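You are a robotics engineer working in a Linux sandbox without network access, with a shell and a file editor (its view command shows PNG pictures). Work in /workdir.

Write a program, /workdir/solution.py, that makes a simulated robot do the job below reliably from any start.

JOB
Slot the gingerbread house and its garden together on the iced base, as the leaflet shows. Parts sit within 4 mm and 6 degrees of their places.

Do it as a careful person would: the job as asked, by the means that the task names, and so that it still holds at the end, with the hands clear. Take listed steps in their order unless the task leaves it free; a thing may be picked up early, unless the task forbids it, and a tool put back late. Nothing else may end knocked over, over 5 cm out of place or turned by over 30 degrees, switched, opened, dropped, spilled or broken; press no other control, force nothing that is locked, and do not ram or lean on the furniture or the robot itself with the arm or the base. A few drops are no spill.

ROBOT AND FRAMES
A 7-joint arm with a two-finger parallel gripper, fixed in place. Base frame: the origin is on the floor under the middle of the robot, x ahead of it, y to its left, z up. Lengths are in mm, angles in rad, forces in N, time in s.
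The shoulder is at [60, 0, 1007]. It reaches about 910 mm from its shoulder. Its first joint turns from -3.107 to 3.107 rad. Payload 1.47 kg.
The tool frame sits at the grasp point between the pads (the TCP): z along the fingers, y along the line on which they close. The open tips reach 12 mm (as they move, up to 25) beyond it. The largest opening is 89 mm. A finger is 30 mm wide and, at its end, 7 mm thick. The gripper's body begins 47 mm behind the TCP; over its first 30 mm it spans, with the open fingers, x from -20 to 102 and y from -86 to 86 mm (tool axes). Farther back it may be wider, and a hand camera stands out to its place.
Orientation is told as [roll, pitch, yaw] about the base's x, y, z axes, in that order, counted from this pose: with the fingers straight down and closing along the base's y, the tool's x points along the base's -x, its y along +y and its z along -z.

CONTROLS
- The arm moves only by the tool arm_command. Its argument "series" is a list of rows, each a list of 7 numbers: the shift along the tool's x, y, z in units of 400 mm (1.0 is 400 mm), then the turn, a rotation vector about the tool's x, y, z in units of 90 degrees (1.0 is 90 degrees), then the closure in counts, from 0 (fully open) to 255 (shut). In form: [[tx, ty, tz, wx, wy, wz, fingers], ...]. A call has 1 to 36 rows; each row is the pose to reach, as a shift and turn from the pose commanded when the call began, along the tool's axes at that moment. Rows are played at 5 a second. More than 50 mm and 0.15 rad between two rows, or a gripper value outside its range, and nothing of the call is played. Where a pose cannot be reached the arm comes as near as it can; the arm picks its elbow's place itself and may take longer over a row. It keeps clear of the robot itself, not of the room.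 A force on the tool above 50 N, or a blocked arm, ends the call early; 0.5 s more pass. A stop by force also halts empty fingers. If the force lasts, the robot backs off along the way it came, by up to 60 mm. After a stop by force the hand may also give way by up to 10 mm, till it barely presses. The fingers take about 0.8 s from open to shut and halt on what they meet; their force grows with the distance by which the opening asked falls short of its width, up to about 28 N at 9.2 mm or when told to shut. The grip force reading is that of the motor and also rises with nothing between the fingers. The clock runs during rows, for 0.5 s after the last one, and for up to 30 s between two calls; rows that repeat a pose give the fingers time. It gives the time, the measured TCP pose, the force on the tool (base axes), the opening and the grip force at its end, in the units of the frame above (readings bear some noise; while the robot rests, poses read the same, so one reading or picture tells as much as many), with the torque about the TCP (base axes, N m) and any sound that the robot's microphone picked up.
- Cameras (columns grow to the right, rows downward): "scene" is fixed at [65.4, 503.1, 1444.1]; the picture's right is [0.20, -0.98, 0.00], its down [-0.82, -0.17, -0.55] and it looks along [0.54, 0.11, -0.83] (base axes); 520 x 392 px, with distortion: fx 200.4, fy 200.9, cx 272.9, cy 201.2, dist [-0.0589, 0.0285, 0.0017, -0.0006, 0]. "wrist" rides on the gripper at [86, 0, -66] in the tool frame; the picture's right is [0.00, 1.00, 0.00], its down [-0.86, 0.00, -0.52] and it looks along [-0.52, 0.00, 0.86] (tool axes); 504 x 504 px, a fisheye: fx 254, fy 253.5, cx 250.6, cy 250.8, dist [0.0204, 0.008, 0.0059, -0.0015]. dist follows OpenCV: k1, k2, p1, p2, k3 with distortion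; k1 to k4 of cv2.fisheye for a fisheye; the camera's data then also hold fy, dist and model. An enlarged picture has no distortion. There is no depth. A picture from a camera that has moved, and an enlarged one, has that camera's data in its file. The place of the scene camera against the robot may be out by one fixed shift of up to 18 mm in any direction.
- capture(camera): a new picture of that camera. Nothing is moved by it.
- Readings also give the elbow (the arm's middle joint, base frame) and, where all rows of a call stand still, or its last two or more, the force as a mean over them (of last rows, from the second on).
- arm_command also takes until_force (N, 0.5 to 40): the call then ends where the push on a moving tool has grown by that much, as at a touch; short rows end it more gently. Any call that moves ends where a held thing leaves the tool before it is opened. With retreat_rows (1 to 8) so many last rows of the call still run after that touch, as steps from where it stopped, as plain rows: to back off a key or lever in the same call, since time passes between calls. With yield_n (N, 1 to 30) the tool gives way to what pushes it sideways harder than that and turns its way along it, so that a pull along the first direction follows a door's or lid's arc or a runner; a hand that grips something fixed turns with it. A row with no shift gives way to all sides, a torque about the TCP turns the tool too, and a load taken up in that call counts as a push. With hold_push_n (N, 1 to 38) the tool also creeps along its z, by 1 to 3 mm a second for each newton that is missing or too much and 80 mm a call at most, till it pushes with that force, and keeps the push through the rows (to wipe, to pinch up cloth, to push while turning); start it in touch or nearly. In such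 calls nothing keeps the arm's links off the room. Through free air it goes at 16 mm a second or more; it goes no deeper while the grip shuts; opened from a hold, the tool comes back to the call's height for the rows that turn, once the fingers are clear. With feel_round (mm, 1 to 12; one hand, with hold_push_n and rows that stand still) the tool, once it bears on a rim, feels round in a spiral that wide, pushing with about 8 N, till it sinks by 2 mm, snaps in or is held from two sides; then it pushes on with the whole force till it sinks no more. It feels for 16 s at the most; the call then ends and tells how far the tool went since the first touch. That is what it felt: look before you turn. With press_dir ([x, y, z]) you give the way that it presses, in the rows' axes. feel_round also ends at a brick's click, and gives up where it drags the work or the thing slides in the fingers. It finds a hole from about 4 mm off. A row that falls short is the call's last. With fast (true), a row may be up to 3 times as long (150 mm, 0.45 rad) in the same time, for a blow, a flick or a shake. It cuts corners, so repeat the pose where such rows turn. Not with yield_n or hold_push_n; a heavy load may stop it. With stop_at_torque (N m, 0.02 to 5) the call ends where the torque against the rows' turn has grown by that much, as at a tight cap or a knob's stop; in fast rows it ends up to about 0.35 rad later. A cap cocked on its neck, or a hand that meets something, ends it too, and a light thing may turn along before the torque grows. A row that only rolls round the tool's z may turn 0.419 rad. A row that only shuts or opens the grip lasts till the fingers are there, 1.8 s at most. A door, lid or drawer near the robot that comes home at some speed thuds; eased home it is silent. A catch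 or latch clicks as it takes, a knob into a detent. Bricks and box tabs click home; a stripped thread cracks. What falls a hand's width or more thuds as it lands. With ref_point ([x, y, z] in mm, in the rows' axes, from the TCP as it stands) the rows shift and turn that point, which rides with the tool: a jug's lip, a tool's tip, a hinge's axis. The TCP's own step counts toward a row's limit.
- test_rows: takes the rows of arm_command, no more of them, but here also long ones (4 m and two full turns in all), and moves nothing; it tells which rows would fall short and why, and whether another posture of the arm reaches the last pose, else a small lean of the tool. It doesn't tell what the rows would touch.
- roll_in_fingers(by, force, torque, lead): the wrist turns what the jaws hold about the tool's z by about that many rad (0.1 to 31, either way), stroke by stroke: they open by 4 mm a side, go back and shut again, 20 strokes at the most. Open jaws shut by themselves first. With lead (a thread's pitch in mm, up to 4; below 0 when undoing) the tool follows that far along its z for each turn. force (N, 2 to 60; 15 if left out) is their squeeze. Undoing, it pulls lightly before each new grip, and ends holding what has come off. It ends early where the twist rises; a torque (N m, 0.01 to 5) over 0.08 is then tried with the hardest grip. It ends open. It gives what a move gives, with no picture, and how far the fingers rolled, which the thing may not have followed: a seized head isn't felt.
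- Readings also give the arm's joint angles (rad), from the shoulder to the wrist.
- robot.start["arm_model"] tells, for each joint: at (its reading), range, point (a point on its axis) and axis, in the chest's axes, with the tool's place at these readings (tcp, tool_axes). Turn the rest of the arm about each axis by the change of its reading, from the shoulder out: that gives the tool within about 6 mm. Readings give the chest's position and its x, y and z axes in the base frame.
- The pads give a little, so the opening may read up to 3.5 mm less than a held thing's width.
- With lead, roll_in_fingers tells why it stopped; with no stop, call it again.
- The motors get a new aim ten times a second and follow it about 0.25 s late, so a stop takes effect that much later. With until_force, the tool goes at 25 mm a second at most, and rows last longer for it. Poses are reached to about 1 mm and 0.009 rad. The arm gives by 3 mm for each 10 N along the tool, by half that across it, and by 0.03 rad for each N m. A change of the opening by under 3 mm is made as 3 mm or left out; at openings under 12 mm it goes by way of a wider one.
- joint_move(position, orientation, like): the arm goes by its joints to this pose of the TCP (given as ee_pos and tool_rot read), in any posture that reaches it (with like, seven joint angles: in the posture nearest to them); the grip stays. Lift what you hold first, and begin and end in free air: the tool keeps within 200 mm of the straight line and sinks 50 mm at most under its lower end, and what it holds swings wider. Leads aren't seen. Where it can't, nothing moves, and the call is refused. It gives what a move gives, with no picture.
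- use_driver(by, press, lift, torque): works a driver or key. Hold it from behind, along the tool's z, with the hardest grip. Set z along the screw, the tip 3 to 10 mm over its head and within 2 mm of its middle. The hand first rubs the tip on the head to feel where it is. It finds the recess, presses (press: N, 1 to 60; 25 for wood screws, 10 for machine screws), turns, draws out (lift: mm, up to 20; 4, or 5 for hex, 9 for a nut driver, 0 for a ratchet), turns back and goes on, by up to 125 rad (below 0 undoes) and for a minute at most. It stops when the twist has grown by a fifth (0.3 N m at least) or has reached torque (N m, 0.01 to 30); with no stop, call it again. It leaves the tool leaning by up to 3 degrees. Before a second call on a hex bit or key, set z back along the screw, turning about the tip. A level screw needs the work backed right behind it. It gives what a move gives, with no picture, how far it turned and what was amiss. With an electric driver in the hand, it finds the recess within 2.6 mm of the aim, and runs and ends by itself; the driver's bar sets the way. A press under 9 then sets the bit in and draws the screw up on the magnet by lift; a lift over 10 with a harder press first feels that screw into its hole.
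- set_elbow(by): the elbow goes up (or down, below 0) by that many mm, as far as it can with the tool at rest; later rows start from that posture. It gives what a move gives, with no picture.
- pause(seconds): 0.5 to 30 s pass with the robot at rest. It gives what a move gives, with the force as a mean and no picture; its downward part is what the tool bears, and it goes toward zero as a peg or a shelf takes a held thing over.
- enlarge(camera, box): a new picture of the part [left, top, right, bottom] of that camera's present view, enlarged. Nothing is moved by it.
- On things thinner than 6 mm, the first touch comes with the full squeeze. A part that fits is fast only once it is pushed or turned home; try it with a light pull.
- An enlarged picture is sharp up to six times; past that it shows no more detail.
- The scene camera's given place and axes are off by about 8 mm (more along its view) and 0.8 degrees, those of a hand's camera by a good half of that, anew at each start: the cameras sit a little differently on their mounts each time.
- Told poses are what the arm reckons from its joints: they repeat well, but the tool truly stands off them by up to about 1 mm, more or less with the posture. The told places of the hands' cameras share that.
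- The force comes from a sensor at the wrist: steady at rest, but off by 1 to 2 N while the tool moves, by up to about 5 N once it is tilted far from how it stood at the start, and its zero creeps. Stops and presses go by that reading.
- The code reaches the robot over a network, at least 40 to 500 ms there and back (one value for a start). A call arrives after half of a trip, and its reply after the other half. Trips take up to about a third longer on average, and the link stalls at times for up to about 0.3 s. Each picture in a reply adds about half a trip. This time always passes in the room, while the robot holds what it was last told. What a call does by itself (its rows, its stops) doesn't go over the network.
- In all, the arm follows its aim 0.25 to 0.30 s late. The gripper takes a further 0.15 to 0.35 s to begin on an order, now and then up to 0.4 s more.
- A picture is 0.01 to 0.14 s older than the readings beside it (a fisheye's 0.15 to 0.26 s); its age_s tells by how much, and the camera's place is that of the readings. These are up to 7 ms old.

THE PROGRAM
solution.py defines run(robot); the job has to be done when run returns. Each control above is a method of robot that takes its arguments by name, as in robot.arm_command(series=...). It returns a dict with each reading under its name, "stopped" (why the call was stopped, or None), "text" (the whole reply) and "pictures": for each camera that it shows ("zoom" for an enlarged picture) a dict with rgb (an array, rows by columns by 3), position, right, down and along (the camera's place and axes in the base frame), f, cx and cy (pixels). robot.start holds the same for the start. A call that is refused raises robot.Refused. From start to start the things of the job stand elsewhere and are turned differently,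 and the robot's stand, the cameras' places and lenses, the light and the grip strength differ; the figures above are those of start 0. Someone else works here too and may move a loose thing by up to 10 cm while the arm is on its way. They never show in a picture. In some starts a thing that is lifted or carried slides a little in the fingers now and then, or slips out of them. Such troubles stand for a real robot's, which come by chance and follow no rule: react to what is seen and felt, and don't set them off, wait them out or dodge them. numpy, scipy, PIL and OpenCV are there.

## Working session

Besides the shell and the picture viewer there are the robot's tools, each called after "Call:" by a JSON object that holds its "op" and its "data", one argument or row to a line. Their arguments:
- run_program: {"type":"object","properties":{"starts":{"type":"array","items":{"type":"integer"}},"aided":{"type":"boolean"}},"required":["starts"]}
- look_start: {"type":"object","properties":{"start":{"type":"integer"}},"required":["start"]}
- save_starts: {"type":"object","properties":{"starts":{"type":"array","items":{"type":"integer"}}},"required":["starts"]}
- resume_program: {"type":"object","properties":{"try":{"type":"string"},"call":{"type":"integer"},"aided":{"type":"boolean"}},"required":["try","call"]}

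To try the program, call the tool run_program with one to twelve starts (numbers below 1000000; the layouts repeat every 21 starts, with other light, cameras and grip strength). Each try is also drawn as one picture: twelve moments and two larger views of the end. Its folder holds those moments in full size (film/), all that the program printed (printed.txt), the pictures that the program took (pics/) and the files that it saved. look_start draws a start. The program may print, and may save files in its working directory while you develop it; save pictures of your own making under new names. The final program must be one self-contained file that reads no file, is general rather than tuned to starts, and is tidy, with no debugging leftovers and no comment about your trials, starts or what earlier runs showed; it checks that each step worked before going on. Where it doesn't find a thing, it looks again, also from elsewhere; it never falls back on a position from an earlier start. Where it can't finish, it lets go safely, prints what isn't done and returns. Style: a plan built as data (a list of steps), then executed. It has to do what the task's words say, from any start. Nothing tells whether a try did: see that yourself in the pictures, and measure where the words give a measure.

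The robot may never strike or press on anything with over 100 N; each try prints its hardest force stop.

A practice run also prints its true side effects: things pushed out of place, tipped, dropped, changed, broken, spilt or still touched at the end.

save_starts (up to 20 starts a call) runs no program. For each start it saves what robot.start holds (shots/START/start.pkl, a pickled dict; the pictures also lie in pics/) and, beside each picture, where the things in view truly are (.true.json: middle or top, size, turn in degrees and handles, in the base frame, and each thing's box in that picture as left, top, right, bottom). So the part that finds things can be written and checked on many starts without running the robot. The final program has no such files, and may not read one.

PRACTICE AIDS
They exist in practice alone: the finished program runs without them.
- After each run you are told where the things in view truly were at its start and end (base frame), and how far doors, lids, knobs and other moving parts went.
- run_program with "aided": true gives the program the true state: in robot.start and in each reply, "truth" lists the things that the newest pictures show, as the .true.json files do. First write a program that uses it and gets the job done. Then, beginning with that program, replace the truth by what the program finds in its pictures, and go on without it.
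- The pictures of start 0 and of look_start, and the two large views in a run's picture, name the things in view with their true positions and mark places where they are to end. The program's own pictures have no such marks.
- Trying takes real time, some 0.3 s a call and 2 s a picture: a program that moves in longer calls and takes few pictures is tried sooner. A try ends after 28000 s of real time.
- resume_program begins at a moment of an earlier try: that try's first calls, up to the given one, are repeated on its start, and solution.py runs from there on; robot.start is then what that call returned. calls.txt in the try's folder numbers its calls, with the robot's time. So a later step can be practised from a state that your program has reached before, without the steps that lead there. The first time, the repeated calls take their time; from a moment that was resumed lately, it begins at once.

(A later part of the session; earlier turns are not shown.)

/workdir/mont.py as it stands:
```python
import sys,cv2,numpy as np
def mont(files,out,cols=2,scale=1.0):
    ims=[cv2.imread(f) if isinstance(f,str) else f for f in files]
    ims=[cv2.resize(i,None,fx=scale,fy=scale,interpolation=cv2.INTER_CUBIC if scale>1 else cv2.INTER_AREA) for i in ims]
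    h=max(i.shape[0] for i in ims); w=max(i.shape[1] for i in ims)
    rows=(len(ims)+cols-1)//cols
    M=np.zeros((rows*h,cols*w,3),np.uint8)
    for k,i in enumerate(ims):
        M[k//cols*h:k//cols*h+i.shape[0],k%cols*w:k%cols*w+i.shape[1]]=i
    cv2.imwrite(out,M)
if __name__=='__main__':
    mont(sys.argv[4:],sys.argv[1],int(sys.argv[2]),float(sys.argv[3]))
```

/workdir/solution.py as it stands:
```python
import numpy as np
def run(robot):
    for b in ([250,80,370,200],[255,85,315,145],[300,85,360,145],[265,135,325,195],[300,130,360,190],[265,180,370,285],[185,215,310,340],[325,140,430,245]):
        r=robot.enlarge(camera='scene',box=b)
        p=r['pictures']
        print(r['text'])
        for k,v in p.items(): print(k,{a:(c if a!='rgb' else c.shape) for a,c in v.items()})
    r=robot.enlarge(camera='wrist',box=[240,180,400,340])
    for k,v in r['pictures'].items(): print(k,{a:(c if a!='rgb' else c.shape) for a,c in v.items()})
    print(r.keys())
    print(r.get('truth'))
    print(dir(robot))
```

View /workdir/v/a.png

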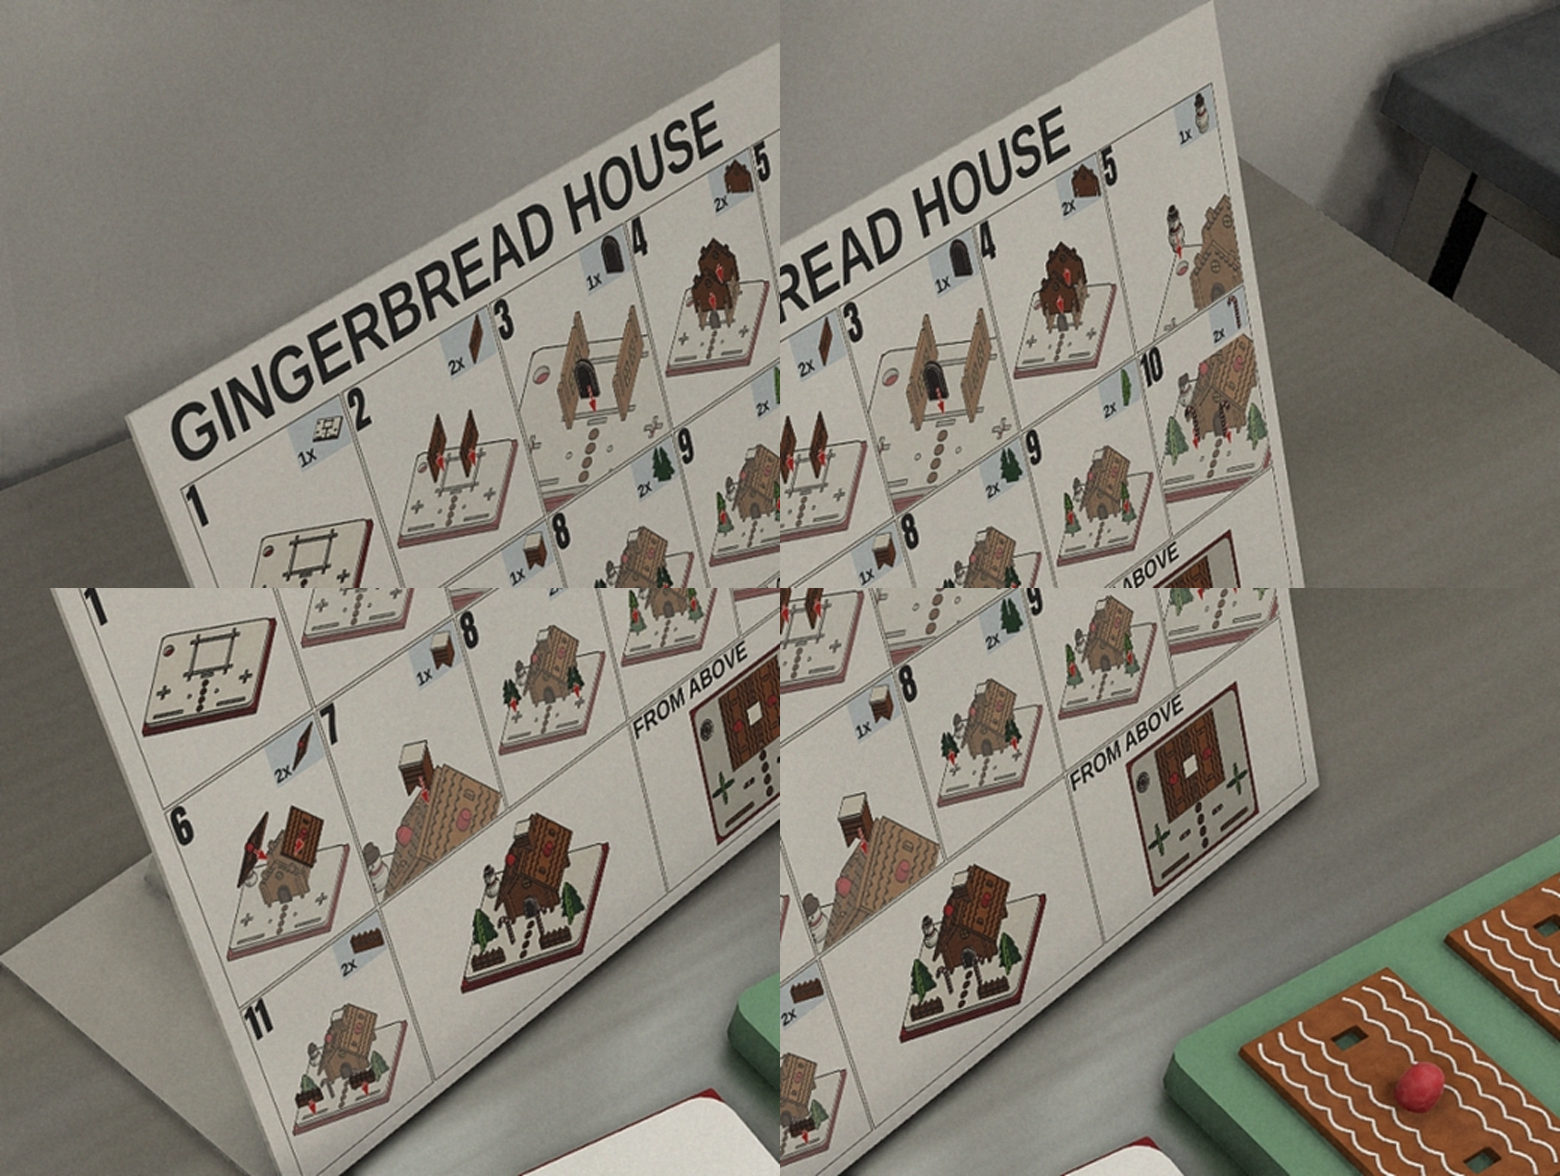

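View /workdir/v/b.png

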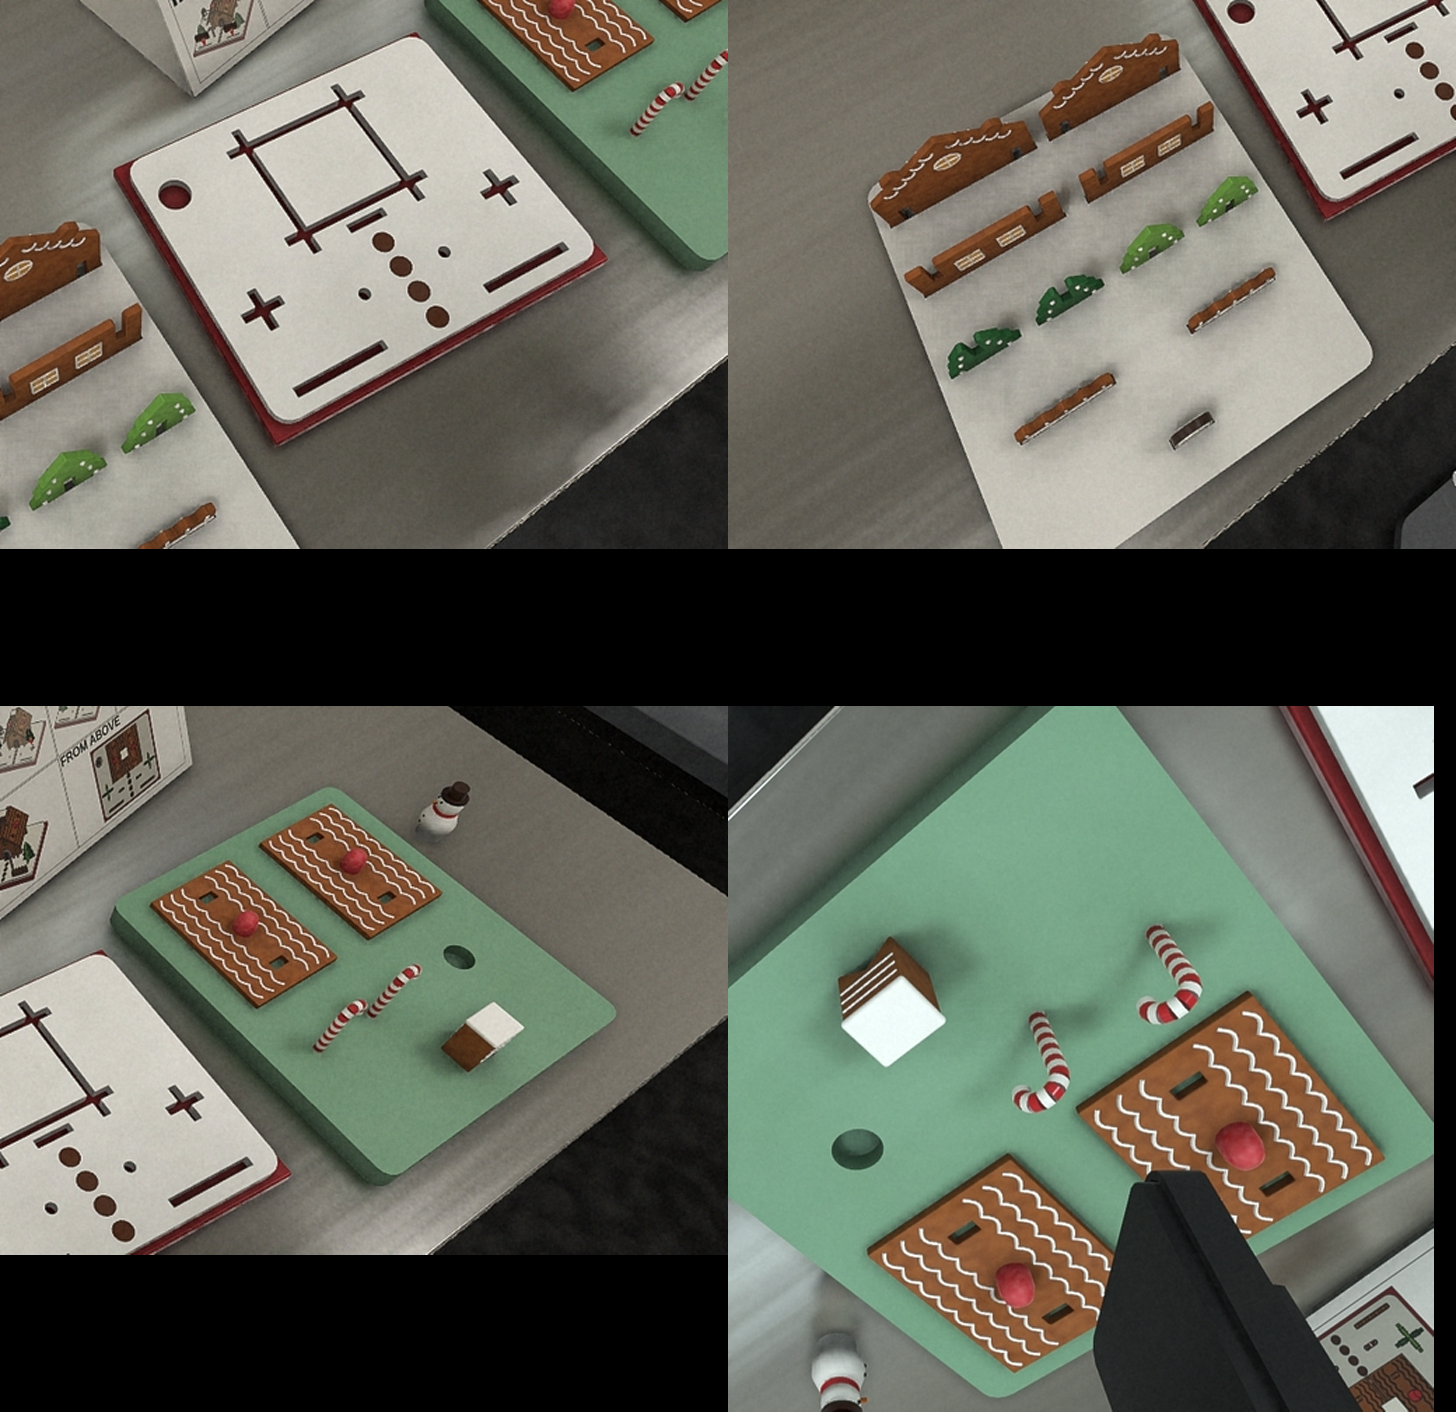

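```bash
cd /workdir; python3 mont.py v/a.png 3 1.0 shots/{1,2,3,4,5,6,7,8,9,10}/pics/000_scene.png; python3 mont.py v/b.png 4 0.8 shots/{1,2,3,4,5,6,7,8,9,10}/pics/000_wrist.png; python3 - <<'E'
import json,pickle
for s in range(11):
    d=json.load(open(f'/workdir/shots/{s}/pics/000_scene.true.json'))
    p=pickle.load(open(f'/workdir/shots/{s}/start.pkl','rb'))
    w=json.load(open(f'/workdir/shots/{s}/pics/000_wrist.true.json'))
    print(s,p['ee_pos'],p['tool_rot'],p['chest position'],p['joint angles'],p['pictures']['scene']['position'],p['pictures']['scene']['f'],p['pictures']['scene']['rgb'].shape,p['pictures']['wrist']['f'],p['pictures']['wrist']['rgb'].shape)
    print('   ',sorted(set(t['name'] for t in d['things']+w['things'])-{'candy cane', 'chocolate door', 'dark tree half', 'gingerbread fence', 'gingerbread gable', 'gingerbread roof panel', 'gingerbread side wall', 'iced house base', 'light tree half'}), len(w['things']))
E
```

```text
0 [455.0, 36.9, 1047.6] [0.0, 0.0, 0.0] [-0.2, -0.0, 1006.9] [1.475, -0.714, -1.014, 2.058, -0.59, 1.524, -2.517] [  65.4  503.1 1444.1] 200.4 (392, 520, 3) 254.0 (504, 504, 3)
    [] 16
1 [434.3, 305.6, 1012.2] [0.0, 0.0, 0.0] [0.0, 0.1, 1006.9] [0.67, 0.019, 0.014, 1.888, 0.0, 1.234, -2.457] [ 395.8  639.8 1441.5] 255.0 (392, 520, 3) 254.0 (504, 504, 3)
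    [] 16
2 [267.8, 303.8, 1005.8] [0.0, 0.0, 0.0] [0.0, -0.1, 1007.1] [0.976, -0.367, -0.003, 2.293, -0.002, 1.215, -2.169] [ 394.   639.  1282.4] 202.8 (392, 520, 3) 254.0 (504, 504, 3)
    [] 16
3 [-37.0, 462.3, 1066.4] [0.0, -0.002, 0.002] [-0.1, 0.1, 1007.1] [1.768, -0.024, 0.01, 1.782, 0.0, 1.384, -1.365] [ 393.3  642.4 1441.2] 208.3 (392, 520, 3) 254.0 (504, 504, 3)
    [] 16
4 [281.6, 231.3, 1001.6] [0.0, 0.0, 0.0] [-0.0, 0.0, 1006.9] [0.791, -0.538, 0.014, 2.436, 0.009, 1.241, -2.342] [ 219.7 -478.2 1289.6] 185.3 (392, 520, 3) 254.0 (504, 504, 3)
    [] 16
5 [179.3, 340.6, 1088.5] [0.0, 0.0, 0.0] [-0.2, -0.2, 1007.0] [1.243, -0.394, -0.007, 2.08, -0.002, 1.456, -1.904] [ 220.5  637.1 1442.4] 243.7 (392, 520, 3) 254.0 (504, 504, 3)
    [] 16
6 [242.3, 392.0, 1017.1] [0.0, 0.0, -0.002] [0.1, 0.1, 1007.1] [1.119, -0.154, 0.016, 2.063, 0.002, 1.232, -2.007] [ 217.3 -482.5 1445.7] 244.3 (392, 520, 3) 254.0 (504, 504, 3)
    [] 16
7 [447.2, 291.4, 1020.5] [-0.001, -0.002, 0.0] [-0.1, -0.0, 1007.0] [0.592, 0.023, 0.054, 1.861, -0.003, 1.258, -2.494] [  63.9  497.5 1283. ] 194.6 (392, 520, 3) 254.0 (504, 504, 3)
    [] 16
8 [137.2, 434.4, 1083.3] [0.0, 0.0, 0.0] [-0.0, 0.0, 1006.9] [1.368, -0.126, 0.024, 1.847, 0.003, 1.422, -1.749] [ 394.4  638.1 1442.5] 256.0 (392, 520, 3) 254.0 (504, 504, 3)
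    [] 16
9 [453.8, 81.6, 1087.2] [0.0, 0.0, 0.002] [-0.1, -0.0, 1006.9] [1.545, -0.607, -0.981, 1.934, -0.494, 1.576, -2.487] [ 219.5  637.5 1442.4] 194.9 (392, 520, 3) 254.0 (504, 504, 3)
    [] 16
10 [345.6, 143.3, 1065.0] [0.0, 0.0, -0.001] [-0.0, -0.1, 1007.1] [1.068, -0.618, -0.44, 2.251, -0.25, 1.466, -2.41] [ 397.   489.5 1441.5] 200.1 (392, 520, 3) 254.0 (504, 504, 3)
    [] 16
```

View /workdir/v/a.png

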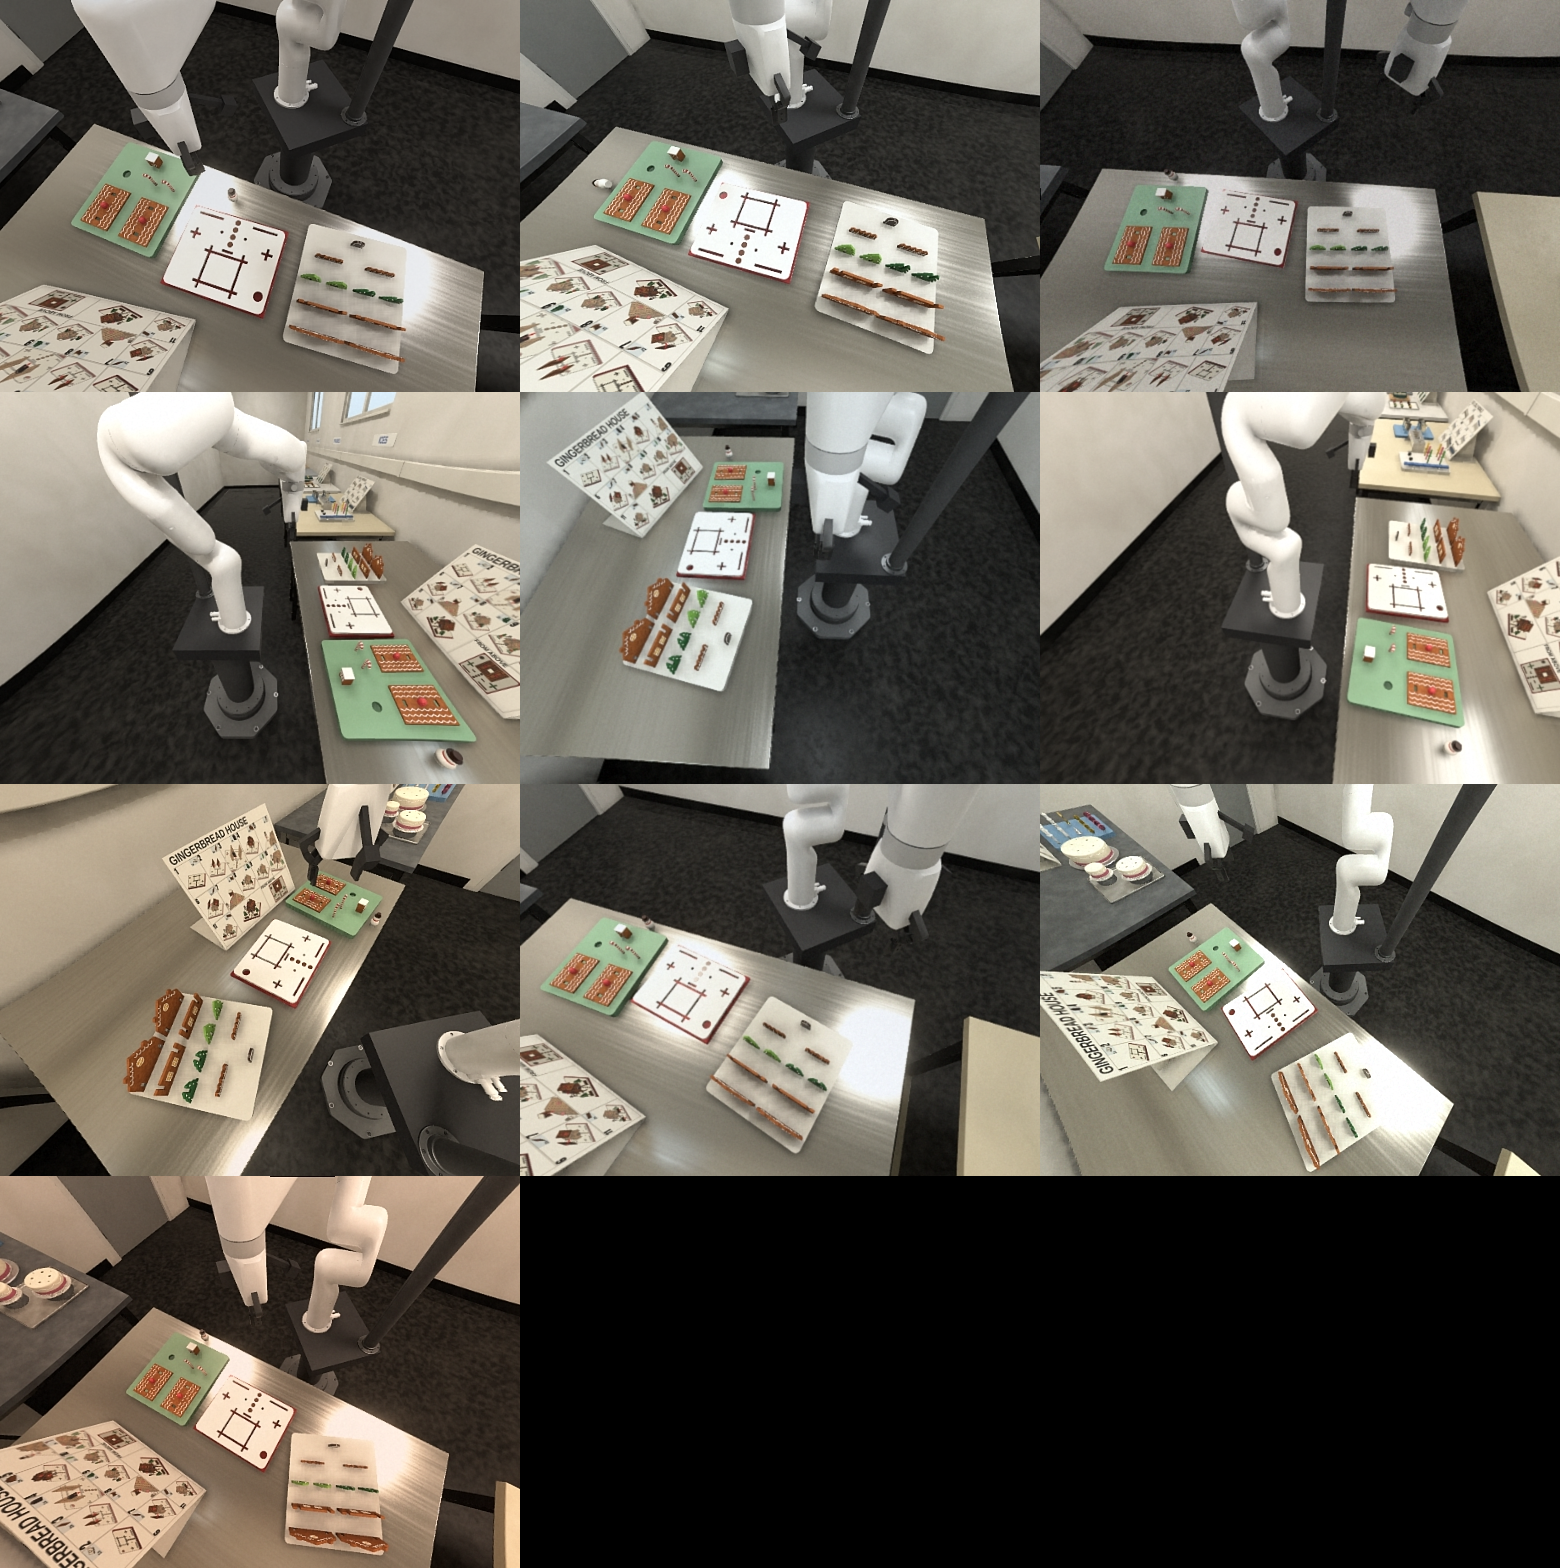

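View /workdir/v/b.png

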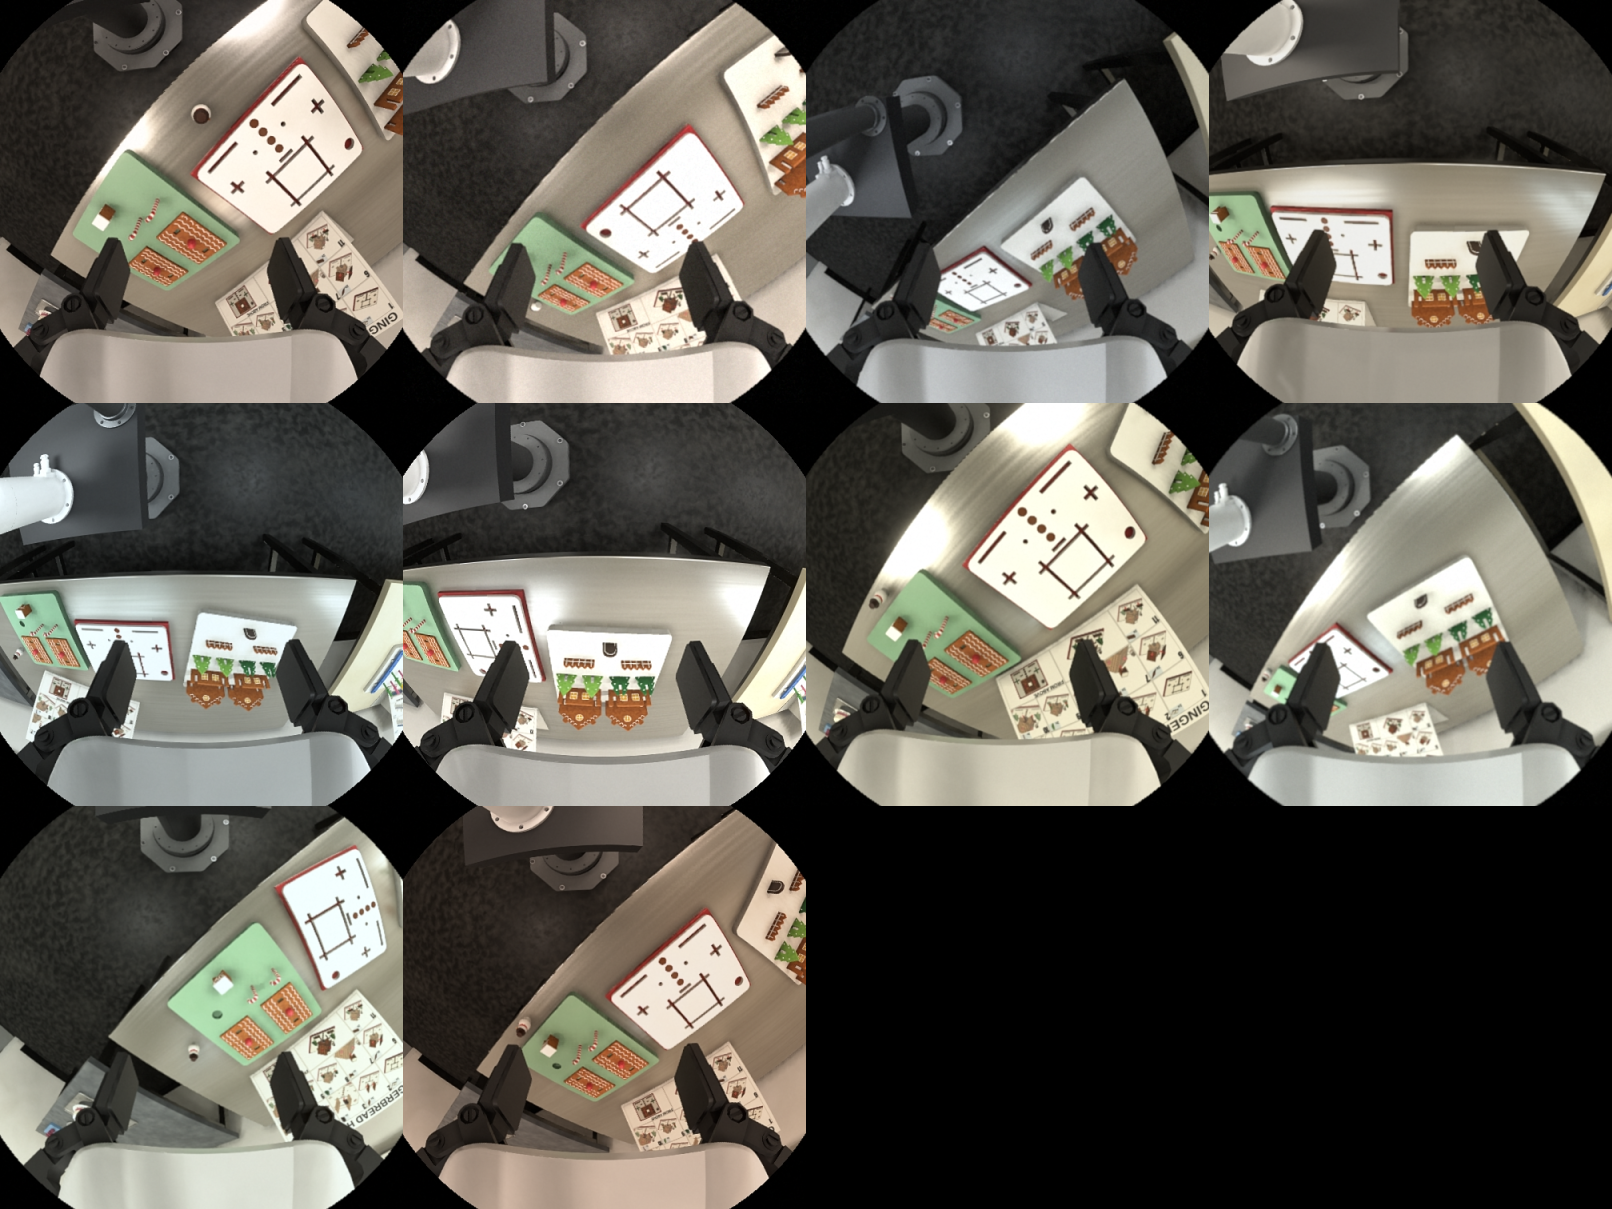

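```bash
cd /workdir; python3 - <<'E'
import json,pickle,numpy as np
np.set_printoptions(precision=1,suppress=True,linewidth=200)
for s in range(11):
    d=json.load(open(f'/workdir/shots/{s}/pics/000_scene.true.json'))['things']
    out=[]
    for t in d:
        c=np.array(t['centre']); r=np.hypot(c[0]-60,c[1]); az=np.degrees(np.arctan2(c[1],c[0]-60))
        if any(k in t['name'] for k in('gable','roof','base','side','dark')): out.append(f"{t['name'].split()[-1][:4]} r{r:.0f} az{az:.0f} y{t['yaw']:.0f}")
    print(s,' | '.join(out))
# rack-frame layout
acc={}
for s in range(11):
    d=json.load(open(f'/workdir/shots/{s}/pics/000_scene.true.json'))['things']
    rk=[t for t in d if not any(k in t['name'] for k in('roof','base','cane'))]
    P=np.array([t['centre'][:2] for t in rk]); c=P.mean(0)
    g=[np.array(t['centre'][:2]) for t in rk if 'gable' in t['name']]
    door=[np.array(t['centre'][:2]) for t in rk if 'door' in t['name']][0]
    v=(g[0]+g[1])/2-door; a=np.arctan2(v[1],v[0])-np.pi/2
    R=np.array([[np.cos(a),np.sin(a)],[-np.sin(a),np.cos(a)]])
    for i,t in enumerate(rk): acc.setdefault((i,t['name']),[]).append(R@(np.array(t['centre'][:2])-(g[0]+g[1])/2))
    rk=[t for t in d if any(k in t['name'] for k in('roof','cane'))]
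    g=[np.array(t['centre'][:2]) for t in rk if 'roof' in t['name']]
    v=g[1]-g[0]; a=np.arctan2(v[1],v[0])
    R=np.array([[np.cos(a),np.sin(a)],[-np.sin(a),np.cos(a)]])
    for i,t in enumerate(rk): acc.setdefault((i,t['name']),[]).append(R@(np.array(t['centre'][:2])-(g[0]+g[1])/2))
for k,v in acc.items(): print(k,np.mean(v,0),np.std(v,0))
E
```

```text
0 base r551 az47 y-50 | wall r687 az80 y-47 | gabl r736 az77 y-47 | half r662 az85 y-47 | pane r641 az24 y-46 | wall r617 az70 y-47 | gabl r671 az68 y-47 | half r620 az81 y-47 | pane r696 az14 y-46
1 base r612 az50 y-39 | wall r762 az81 y-38 | gabl r815 az79 y-38 | half r727 az86 y-38 | pane r648 az27 y-43 | wall r708 az72 y-38 | gabl r765 az70 y-38 | half r693 az81 y-38 | pane r703 az17 y-43
2 base r556 az51 y137 | wall r779 az83 y-48 | gabl r826 az80 y-48 | half r759 az88 y-48 | pane r610 az27 y-45 | wall r700 az75 y-48 | gabl r752 az72 y-48 | half r713 az84 y-48 | pane r662 az16 y-45
3 base r519 az45 y-51 | wall r747 az77 y-42 | gabl r800 az75 y-42 | half r713 az82 y-42 | pane r659 az23 y-43 | wall r693 az68 y-42 | gabl r749 az66 y-42 | half r679 az77 y-42 | pane r721 az13 y-43
4 base r469 az7 y-92 | wall r743 az35 y-92 | gabl r792 az33 y-92 | half r718 az41 y-92 | pane r557 az-18 y-90 | wall r672 az26 y-92 | gabl r726 az24 y-92 | half r677 az36 y-92 | pane r609 az-30 y-90
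5 base r464 az14 y-90 | wall r727 az43 y-100 | gabl r764 az39 y-100 | half r722 az48 y-101 | pane r475 az-14 y-89 | wall r627 az36 y-100 | gabl r670 az32 y-100 | half r667 az45 y-100 | pane r524 az-28 y-89
6 base r430 az16 y180 | wall r738 az39 y-93 | gabl r784 az36 y-93 | half r719 az44 y-93 | pane r474 az-14 y-94 | wall r657 az30 y-93 | gabl r708 az28 y-93 | half r673 az40 y-93 | pane r512 az-29 y-94
7 base r554 az46 y-40 | wall r731 az82 y-21 | gabl r789 az81 y-21 | half r682 az86 y-21 | pane r674 az20 y-48 | wall r713 az72 y-21 | gabl r773 az72 y-21 | half r665 az81 y-21 | pane r732 az11 y-48
8 base r510 az23 y-53 | wall r688 az62 y-57 | gabl r741 az60 y-57 | half r654 az67 y-57 | pane r696 az7 y-45 | wall r635 az51 y-57 | gabl r692 az50 y-57 | half r619 az62 y-57 | pane r783 az-1 y-45
9 base r512 az52 y-145 | wall r775 az80 y-65 | gabl r811 az77 y-65 | half r772 az85 y-65 | pane r620 az28 y-45 | wall r670 az74 y-65 | gabl r711 az70 y-65 | half r716 az83 y-65 | pane r668 az18 y-45
10 base r507 az40 y-45 | wall r694 az78 y-22 | gabl r754 az78 y-22 | half r643 az82 y-22 | pane r621 az18 y-43 | wall r683 az67 y-22 | gabl r743 az68 y-22 | half r629 az76 y-22 | pane r694 az8 y-43
(0, 'gingerbread side wall') [-65.8 -60.1] [0.3 0.2]
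(1, 'gingerbread gable') [-66.    0.1] [0.3 0.2]
(2, 'dark tree half') [ -99.9 -120. ] [0.4 0.4]
(3, 'light tree half') [  34.1 -120. ] [0.4 0.3]
(4, 'gingerbread fence') [ -65.8 -180.1] [0.4 0.3]
(5, 'gingerbread side wall') [ 66.2 -60.1] [0.4 0.3]
(6, 'gingerbread gable') [66.  -0.1] [0.3 0.2]
(7, 'dark tree half') [ -33.8 -120. ] [0.4 0.5]
(8, 'light tree half') [ 100.  -120.1] [0.3 0.3]
(9, 'gingerbread fence') [  66.  -180.1] [0.3 0.3]
(10, 'chocolate door') [  -0. -235.] [0.  0.2]
(0, 'gingerbread roof panel') [-64.1   0. ] [0.1 0. ]
(1, 'candy cane') [ -86.  -113.1] [0.3 0.4]
(2, 'gingerbread roof panel') [64.1 -0. ] [0.1 0. ]
(3, 'candy cane') [ -26.  -113.1] [0.4 0.3]
```

```bash
cd /workdir; mkdir -p dev; cat > dev/lib0.py <<'E'
import numpy as np, pickle
from scipy.spatial.transform import Rotation as Rot
R0=np.diag([-1.,1.,-1.])
def unit(v): v=np.asarray(v,float); return v/np.linalg.norm(v)
def rv(v): return Rot.from_rotvec(np.asarray(v,float)).as_matrix()
def rpy2R(r): return Rot.from_euler('xyz',r).as_matrix()@R0
def R2rpy(R): return Rot.from_matrix(R@R0.T).as_euler('xyz')
def Rz(a): return rv([0,0,a])
CAMP=np.array([86.4,0,-66.4]); CAMR=np.array([[0,1,0],[-0.8557,0,-0.5175],[-0.5175,0,0.8557]]).T
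class Kin:
    def __init__(s,start):
        m=start['arm_model']; s.q0=np.array(m['at']); s.rng=np.array(m['range'])
        C=np.array(start['chest axes']).T; c=np.array(start['chest position'])
        s.pt=np.array(m['point'])@C.T+c; s.ax=np.array([unit(C@a) for a in m['axis']])
        s.p0=C@np.array(m['tcp'])+c; U,_,V=np.linalg.svd(C@np.array(m['tool_axes']).T); s.Rt=U@V
    def fk(s,q):
        R=np.eye(3); t=np.zeros(3); P=[];A=[]
        Rs=Rot.from_rotvec(s.ax*(q-s.q0)[:,None]).as_matrix()
        for i in range(7):
            P.append(R@s.pt[i]+t); A.append(R@s.ax[i])
            t=t+R@(s.pt[i]-Rs[i]@s.pt[i]); R=R@Rs[i]
        return R@s.p0+t,R@s.Rt,np.array(P),np.array(A)
    def ik(s,p,R,q,it=60,margin=0.05):
        q=np.array(q,float)
        for k in range(it):
            pc,Rc,P,A=s.fk(q)
            e=np.r_[p-pc,200*Rot.from_matrix(R@Rc.T).as_rotvec()]
            n=np.linalg.norm(e)
            if n<0.05: break
            J=np.vstack([np.cross(A,pc-P).T,200*A.T])
            dq=J.T@np.linalg.solve(J@J.T+(25+n)*np.eye(6),e)
            dq*=min(1,0.4/np.abs(dq).max())
            q=np.clip(q+dq,s.rng[:,0]+margin,s.rng[:,1]-margin)
        return q,n
class Arm:
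    def __init__(s,robot):
        s.r=robot; s.kin=Kin(robot.start) if 'arm_model' in robot.start else None; s.grip=0; s.take(robot.start); s.log=[]
    def take(s,r):
        s.last=r; s.p=np.array(r['ee_pos'],float); s.R=rpy2R(r['tool_rot']); s.q=np.array(r['joint angles']); return r
    def rows(s,p,R,step=40,astep=0.12):
        d=s.R.T@(p-s.p); w=Rot.from_matrix(s.R.T@R).as_rotvec()
        n=int(max(1,np.ceil(np.linalg.norm(d)/step),np.ceil(np.linalg.norm(w)/astep)))
        return [list(np.r_[d*k/n/400,w*k/n/(np.pi/2),s.grip]) for k in range(1,n+1)]
    def move(s,p,R=None,step=40,astep=0.12,**kw):
        R=s.R if R is None else R; p=np.array(p,float)
        while True:
            rows=s.rows(p,R,step,astep)
            r=s.take(s.r.arm_command(series=[[float(x) for x in w] for w in rows[:36]],**kw))
            if len(rows)<=36 or r['stopped']: return r
    def jmove(s,p,R,like=None):
        kw={} if like is None else {'like':[float(x) for x in like]}
        return s.take(s.r.joint_move(position=[float(x) for x in p],orientation=[float(x) for x in R2rpy(R)],**kw))
    def fingers(s,g,n=1):
        s.grip=g; return s.take(s.r.arm_command(series=[[0,0,0,0,0,0,g]]*n))
    def snap(s,tag,box=None):
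        r=s.r.capture(camera='wrist') if box is None else s.r.enlarge(camera='wrist',box=[int(b) for b in box])
        pic=list(r['pictures'].values())[0]
        s.log.append(dict(tag=tag,pic=pic,p=s.p.copy(),R=s.R.copy(),q=s.q.copy(),truth=r.get('truth'),w=s.last['gripper_width'])); return pic
    def save(s): pickle.dump(s.log,open('log.pkl','wb'))
def look_pose(target,dist,az,el,off=0.0):
    """camera at dist from target, looking along azimuth az, el below the horizon"""
    along=np.array([np.cos(az)*np.cos(el),np.sin(az)*np.cos(el),-np.sin(el)])
    right=np.array([-np.sin(az),np.cos(az),0]); down=np.cross(along,right)
    Rc=np.c_[right,down,along]@rv([-off,0,0])
    R=Rc@CAMR.T
    return np.array(target)-dist*along-R@CAMP,R
def project(pic,X):
    X=np.atleast_2d(X)-pic['position']
    x,y,z=X@pic['right'],X@pic['down'],X@pic['along']
    if pic.get('model')=='fisheye':
        r=np.hypot(x,y)+1e-9; t=np.arctan2(r,z); k=pic['dist']
        td=t*(1+k[0]*t**2+k[1]*t**4+k[2]*t**6+k[3]*t**8); a,b=x*td/r,y*td/r
    elif pic.get('model')=='radial':
        a,b=x/z,y/z; r2=a*a+b*b; k1,k2,p1,p2,k3=pic['dist']; s=1+k1*r2+k2*r2**2+k3*r2**3
        a,b=a*s+2*p1*a*b+p2*(r2+2*a*a),b*s+p1*(r2+2*b*b)+2*p2*a*b
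    else: a,b=x/z,y/z
    return np.c_[pic['cx']+pic['f']*a,pic['cy']+pic.get('fy',pic['f'])*b]
E
python3 - <<'E'
import sys; sys.path.insert(0,'/workdir/dev')
from lib0 import *
import cv2
np.set_printoptions(precision=2,suppress=True,linewidth=200)
st=pickle.load(open('/workdir/shots/0/start.pkl','rb'))
k=Kin(st); print(k.fk(np.array(st['joint angles']))[:2])
print(k.fk(np.zeros(7)))
pic=st['pictures']['scene']
def back(pic,u,v,z):
    a=cv2.undistortPoints(np.array([[[u,v]]],float),np.array([[pic['f'],0,pic['cx']],[0,pic['fy'],pic['cy']],[0,0,1]]),pic['dist'])[0,0]
    d=pic['right']*a[0]+pic['down']*a[1]+pic['along']; return pic['position']+d*(z-pic['position'][2])/d[2]
print(back(pic,285,198,740),back(pic,346,164,740),back(pic,395,166,740))
for z in (950,1000,1050): print(back(pic,258,122,z),back(pic,332,85,z))
p,R=look_pose([0,0,0],100,0,np.radians(58.8)); print(p,R)
E
```

```text
(array([ 454.28,   37.25, 1047.52]), array([[-1., -0., -0.],
       [-0.,  1., -0.],
       [ 0., -0., -1.]]))
(array([ -41.28,   -0.11, 1889.14]), array([[-1.,  0., -0.],
       [-0., -1., -0.],
       [-0., -0.,  1.]]), array([[  59.8 ,    0.02, 1006.9 ],
       [  59.8 ,    0.02, 1006.9 ],
       [  59.8 ,   -0.02, 1299.9 ],
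       [ 112.3 ,   -0.01, 1299.86],
       [  34.71,   -0.01, 1642.33],
       [  34.71,   -0.01, 1642.33],
       [ -41.27,   -0.07, 1739.34]]), array([[ 0.,  0.,  1.],
       [-0.,  1.,  0.],
       [-0., -0.,  1.],
       [-0.,  1.,  0.],
       [-0., -0.,  1.],
       [-0.,  1.,  0.],
       [-0., -0.,  1.]]))
[548.18 548.27 740.  ] [804.7  290.28 740.  ] [842.7   51.78 740.  ]
[750.7  703.44 950.  ] [1123.1   416.86  950.  ]
[ 681.36  683.17 1000.  ] [1016.07  425.59 1000.  ]
[ 612.01  662.89 1050.  ] [ 909.04  434.32 1050.  ]
[34.64  0.   19.19] [[-1.  0.  0.]
 [ 0.  1.  0.]
 [-0.  0. -1.]]
```

```bash
cd /workdir; cat > dev/x1.py <<'E'
def goto(a,p,R):
    q,n=a.kin.ik(p,R,a.q)
    if n>1:
        best=None
        for t in range(20):
            q,n=a.kin.ik(p,R,np.r_[np.arctan2(p[1],p[0]-60),0,0,1.8,0,1.2,-2]+np.random.randn(7)*0.6)
            if n<1: break
    print('goto',p.round(),n,q.round(2))
    if n>1: return False
    try: r=a.jmove(p,R,q)
    except a.r.Refused as e: print('refused',e); return False
    print(r['stopped'],a.p-p); return True
def zoom(a,tag,X,half):
    pic=a.snap(tag+'_full') if not hasattr(a,'w') else dict(a.w)
    pic=dict(pic); a.w=pic
    Rc=a.R@CAMR; pic.update(position=a.p+a.R@CAMP,right=Rc[:,0],down=Rc[:,1],along=Rc[:,2])
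    u=project(pic,X)[0]; a.snap(tag,[max(0,u[0]-half),max(0,u[1]-half),min(503,u[0]+half),min(503,u[1]+half)])
def run(robot):
    a=Arm(robot); D=np.radians
    c=np.array([715,475,895.])
    goto(a,*look_pose(c,330,D(45),D(25),off=D(15)))
    a.snap('leaf')
    for v in (90,165,240):
        for u in (130,210,290,370): a.snap('leaf',[u-45,v-45+20,u+45,v+45+20])
    b=np.array([436,403,761.])
    for az,el in ((40,85),(40,55),(100,65),(-20,65)):
        if goto(a,*look_pose(b,300,D(az),D(el),off=D(15))):
            zoom(a,'base',b,150)
            for dx in (-60,60):
                for dy in (-55,55): zoom(a,'base',b+Rz(D(-50))@[dx,dy,0],70)
    a.save()
E
cat dev/lib0.py dev/x1.py > solution.py
```

```text
(no output)
```

Call:
{"op": "run_program", "data": {
  "starts": [0]
}}

```text
start 0: the program ran to its end; ended at 35 s after 39 calls; force stops 0; side effects: none; picture: runs/003_start0/film.png
truly, at the start (base frame, mm): iced house base middle [436.0, 403.0, 750.0], turned -50.0 degrees; gingerbread side wall middle [181.0, 676.0, 780.0], turned -47.0 degrees; gingerbread gable middle [225.0, 717.0, 803.0], turned -47.0 degrees; dark tree half middle [114.0, 660.0, 782.0], turned -47.0 degrees; light tree half middle [205.0, 562.0, 787.0], turned -47.0 degrees; gingerbread fence middle [93.0, 595.0, 767.0], turned -47.0 degrees; gingerbread roof panel middle [646.0, 259.0, 772.0], turned -46.0 degrees; candy cane middle [550.0, 196.0, 782.0], turned -46.0 degrees; gingerbread side wall middle [271.0, 580.0, 780.0], turned -47.0 degrees; gingerbread gable middle [314.0, 621.0, 803.0], turned -47.0 degrees; dark tree half middle [159.0, 612.0, 782.0], turned -47.0 degrees; light tree half middle [250.0, 514.0, 787.0], turned -47.0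 degrees; gingerbread fence middle [183.0, 498.0, 767.0], turned -47.0 degrees; gingerbread roof panel middle [736.0, 167.0, 772.0], turned -46.0 degrees; candy cane middle [592.0, 153.0, 782.0], turned -46.0 degrees; chocolate door middle [97.0, 509.0, 773.0], turned -47.0 degrees
truly, at the end (base frame, mm): iced house base middle [436.0, 403.0, 750.0], turned -50.0 degrees; gingerbread side wall middle [181.0, 676.0, 780.0], turned -47.0 degrees; gingerbread gable middle [225.0, 717.0, 803.0], turned -47.0 degrees; dark tree half middle [114.0, 660.0, 782.0], turned -47.0 degrees; light tree half middle [205.0, 562.0, 787.0], turned -47.0 degrees; gingerbread fence middle [93.0, 595.0, 767.0], turned -47.0 degrees; gingerbread roof panel middle [646.0, 259.0, 772.0], turned -46.0 degrees; candy cane middle [550.0, 196.0, 782.0], turned -46.0 degrees; gingerbread side wall middle [271.0, 580.0, 780.0], turned -47.0 degrees; gingerbread gable middle [314.0, 621.0, 803.0], turned -47.0 degrees; dark tree half middle [159.0, 612.0, 782.0], turned -47.0 degrees; light tree half middle [250.0, 514.0, 787.0], turned -47.0 degrees; gingerbread fence middle [183.0, 498.0, 767.0], turned -47.0 degrees; gingerbread roof panel middle [736.0, 167.0, 772.0], turned -46.0 degrees; candy cane middle [592.0, 153.0, 782.0], turned -46.0 degrees; chocolate door middle [97.0, 509.0, 773.0], turned -47.0 degrees
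goto [ 579.  339. 1056.] 0.014187689315469666 [ 2.25 -0.56 -1.61  2.07 -0.98  0.3  -2.71]
None [-0.17836184  0.02163816 -0.20275904]
goto [471. 432. 978.] 0.0788162886805251 [ 0.73  0.65  0.12  1.06 -0.04  1.62 -3.  ]
None [ 0.34363489 -0.01578304 -0.38486783]
goto [383. 359. 972.] 0.0007824825843368501 [ 0.67 -0.17  0.17  2.32 -0.03  0.66 -2.97]
None [ 0.25032337 -0.23722312 -0.19582505]
goto [441. 372. 981.] 0.04963457410391567 [-1.52 -1.62  0.95  1.74  1.69  2.23  1.38]
None [0.48040605 0.03604463 0.34910965]
goto [407. 414. 981.] 0.0002187745293164965 [ 0.61  0.2   0.35  1.78 -0.24  1.14 -1.74]
None [ 0.12799243  0.32548372 -0.15089035]
```

```bash
cd /workdir; ls runs/003_start0; python3 - <<'E'
import sys; sys.path.insert(0,'/workdir/dev'); sys.path.insert(0,'/workdir')
from lib0 import *
import cv2
from mont import mont
L=pickle.load(open('runs/003_start0/log.pkl','rb'))
ims=[l['pic']['rgb'][...,::-1] for l in L]
mont([i[::-1,::-1] for i in ims[1:13][::-1]],'v/a.png',4,1.0)
mont([ims[0]]+ims[13:24],'v/b.png',4,0.8)
E
```

```text
calls.txt
film
film.png
log.pkl
pics
printed.txt
solution.py
```

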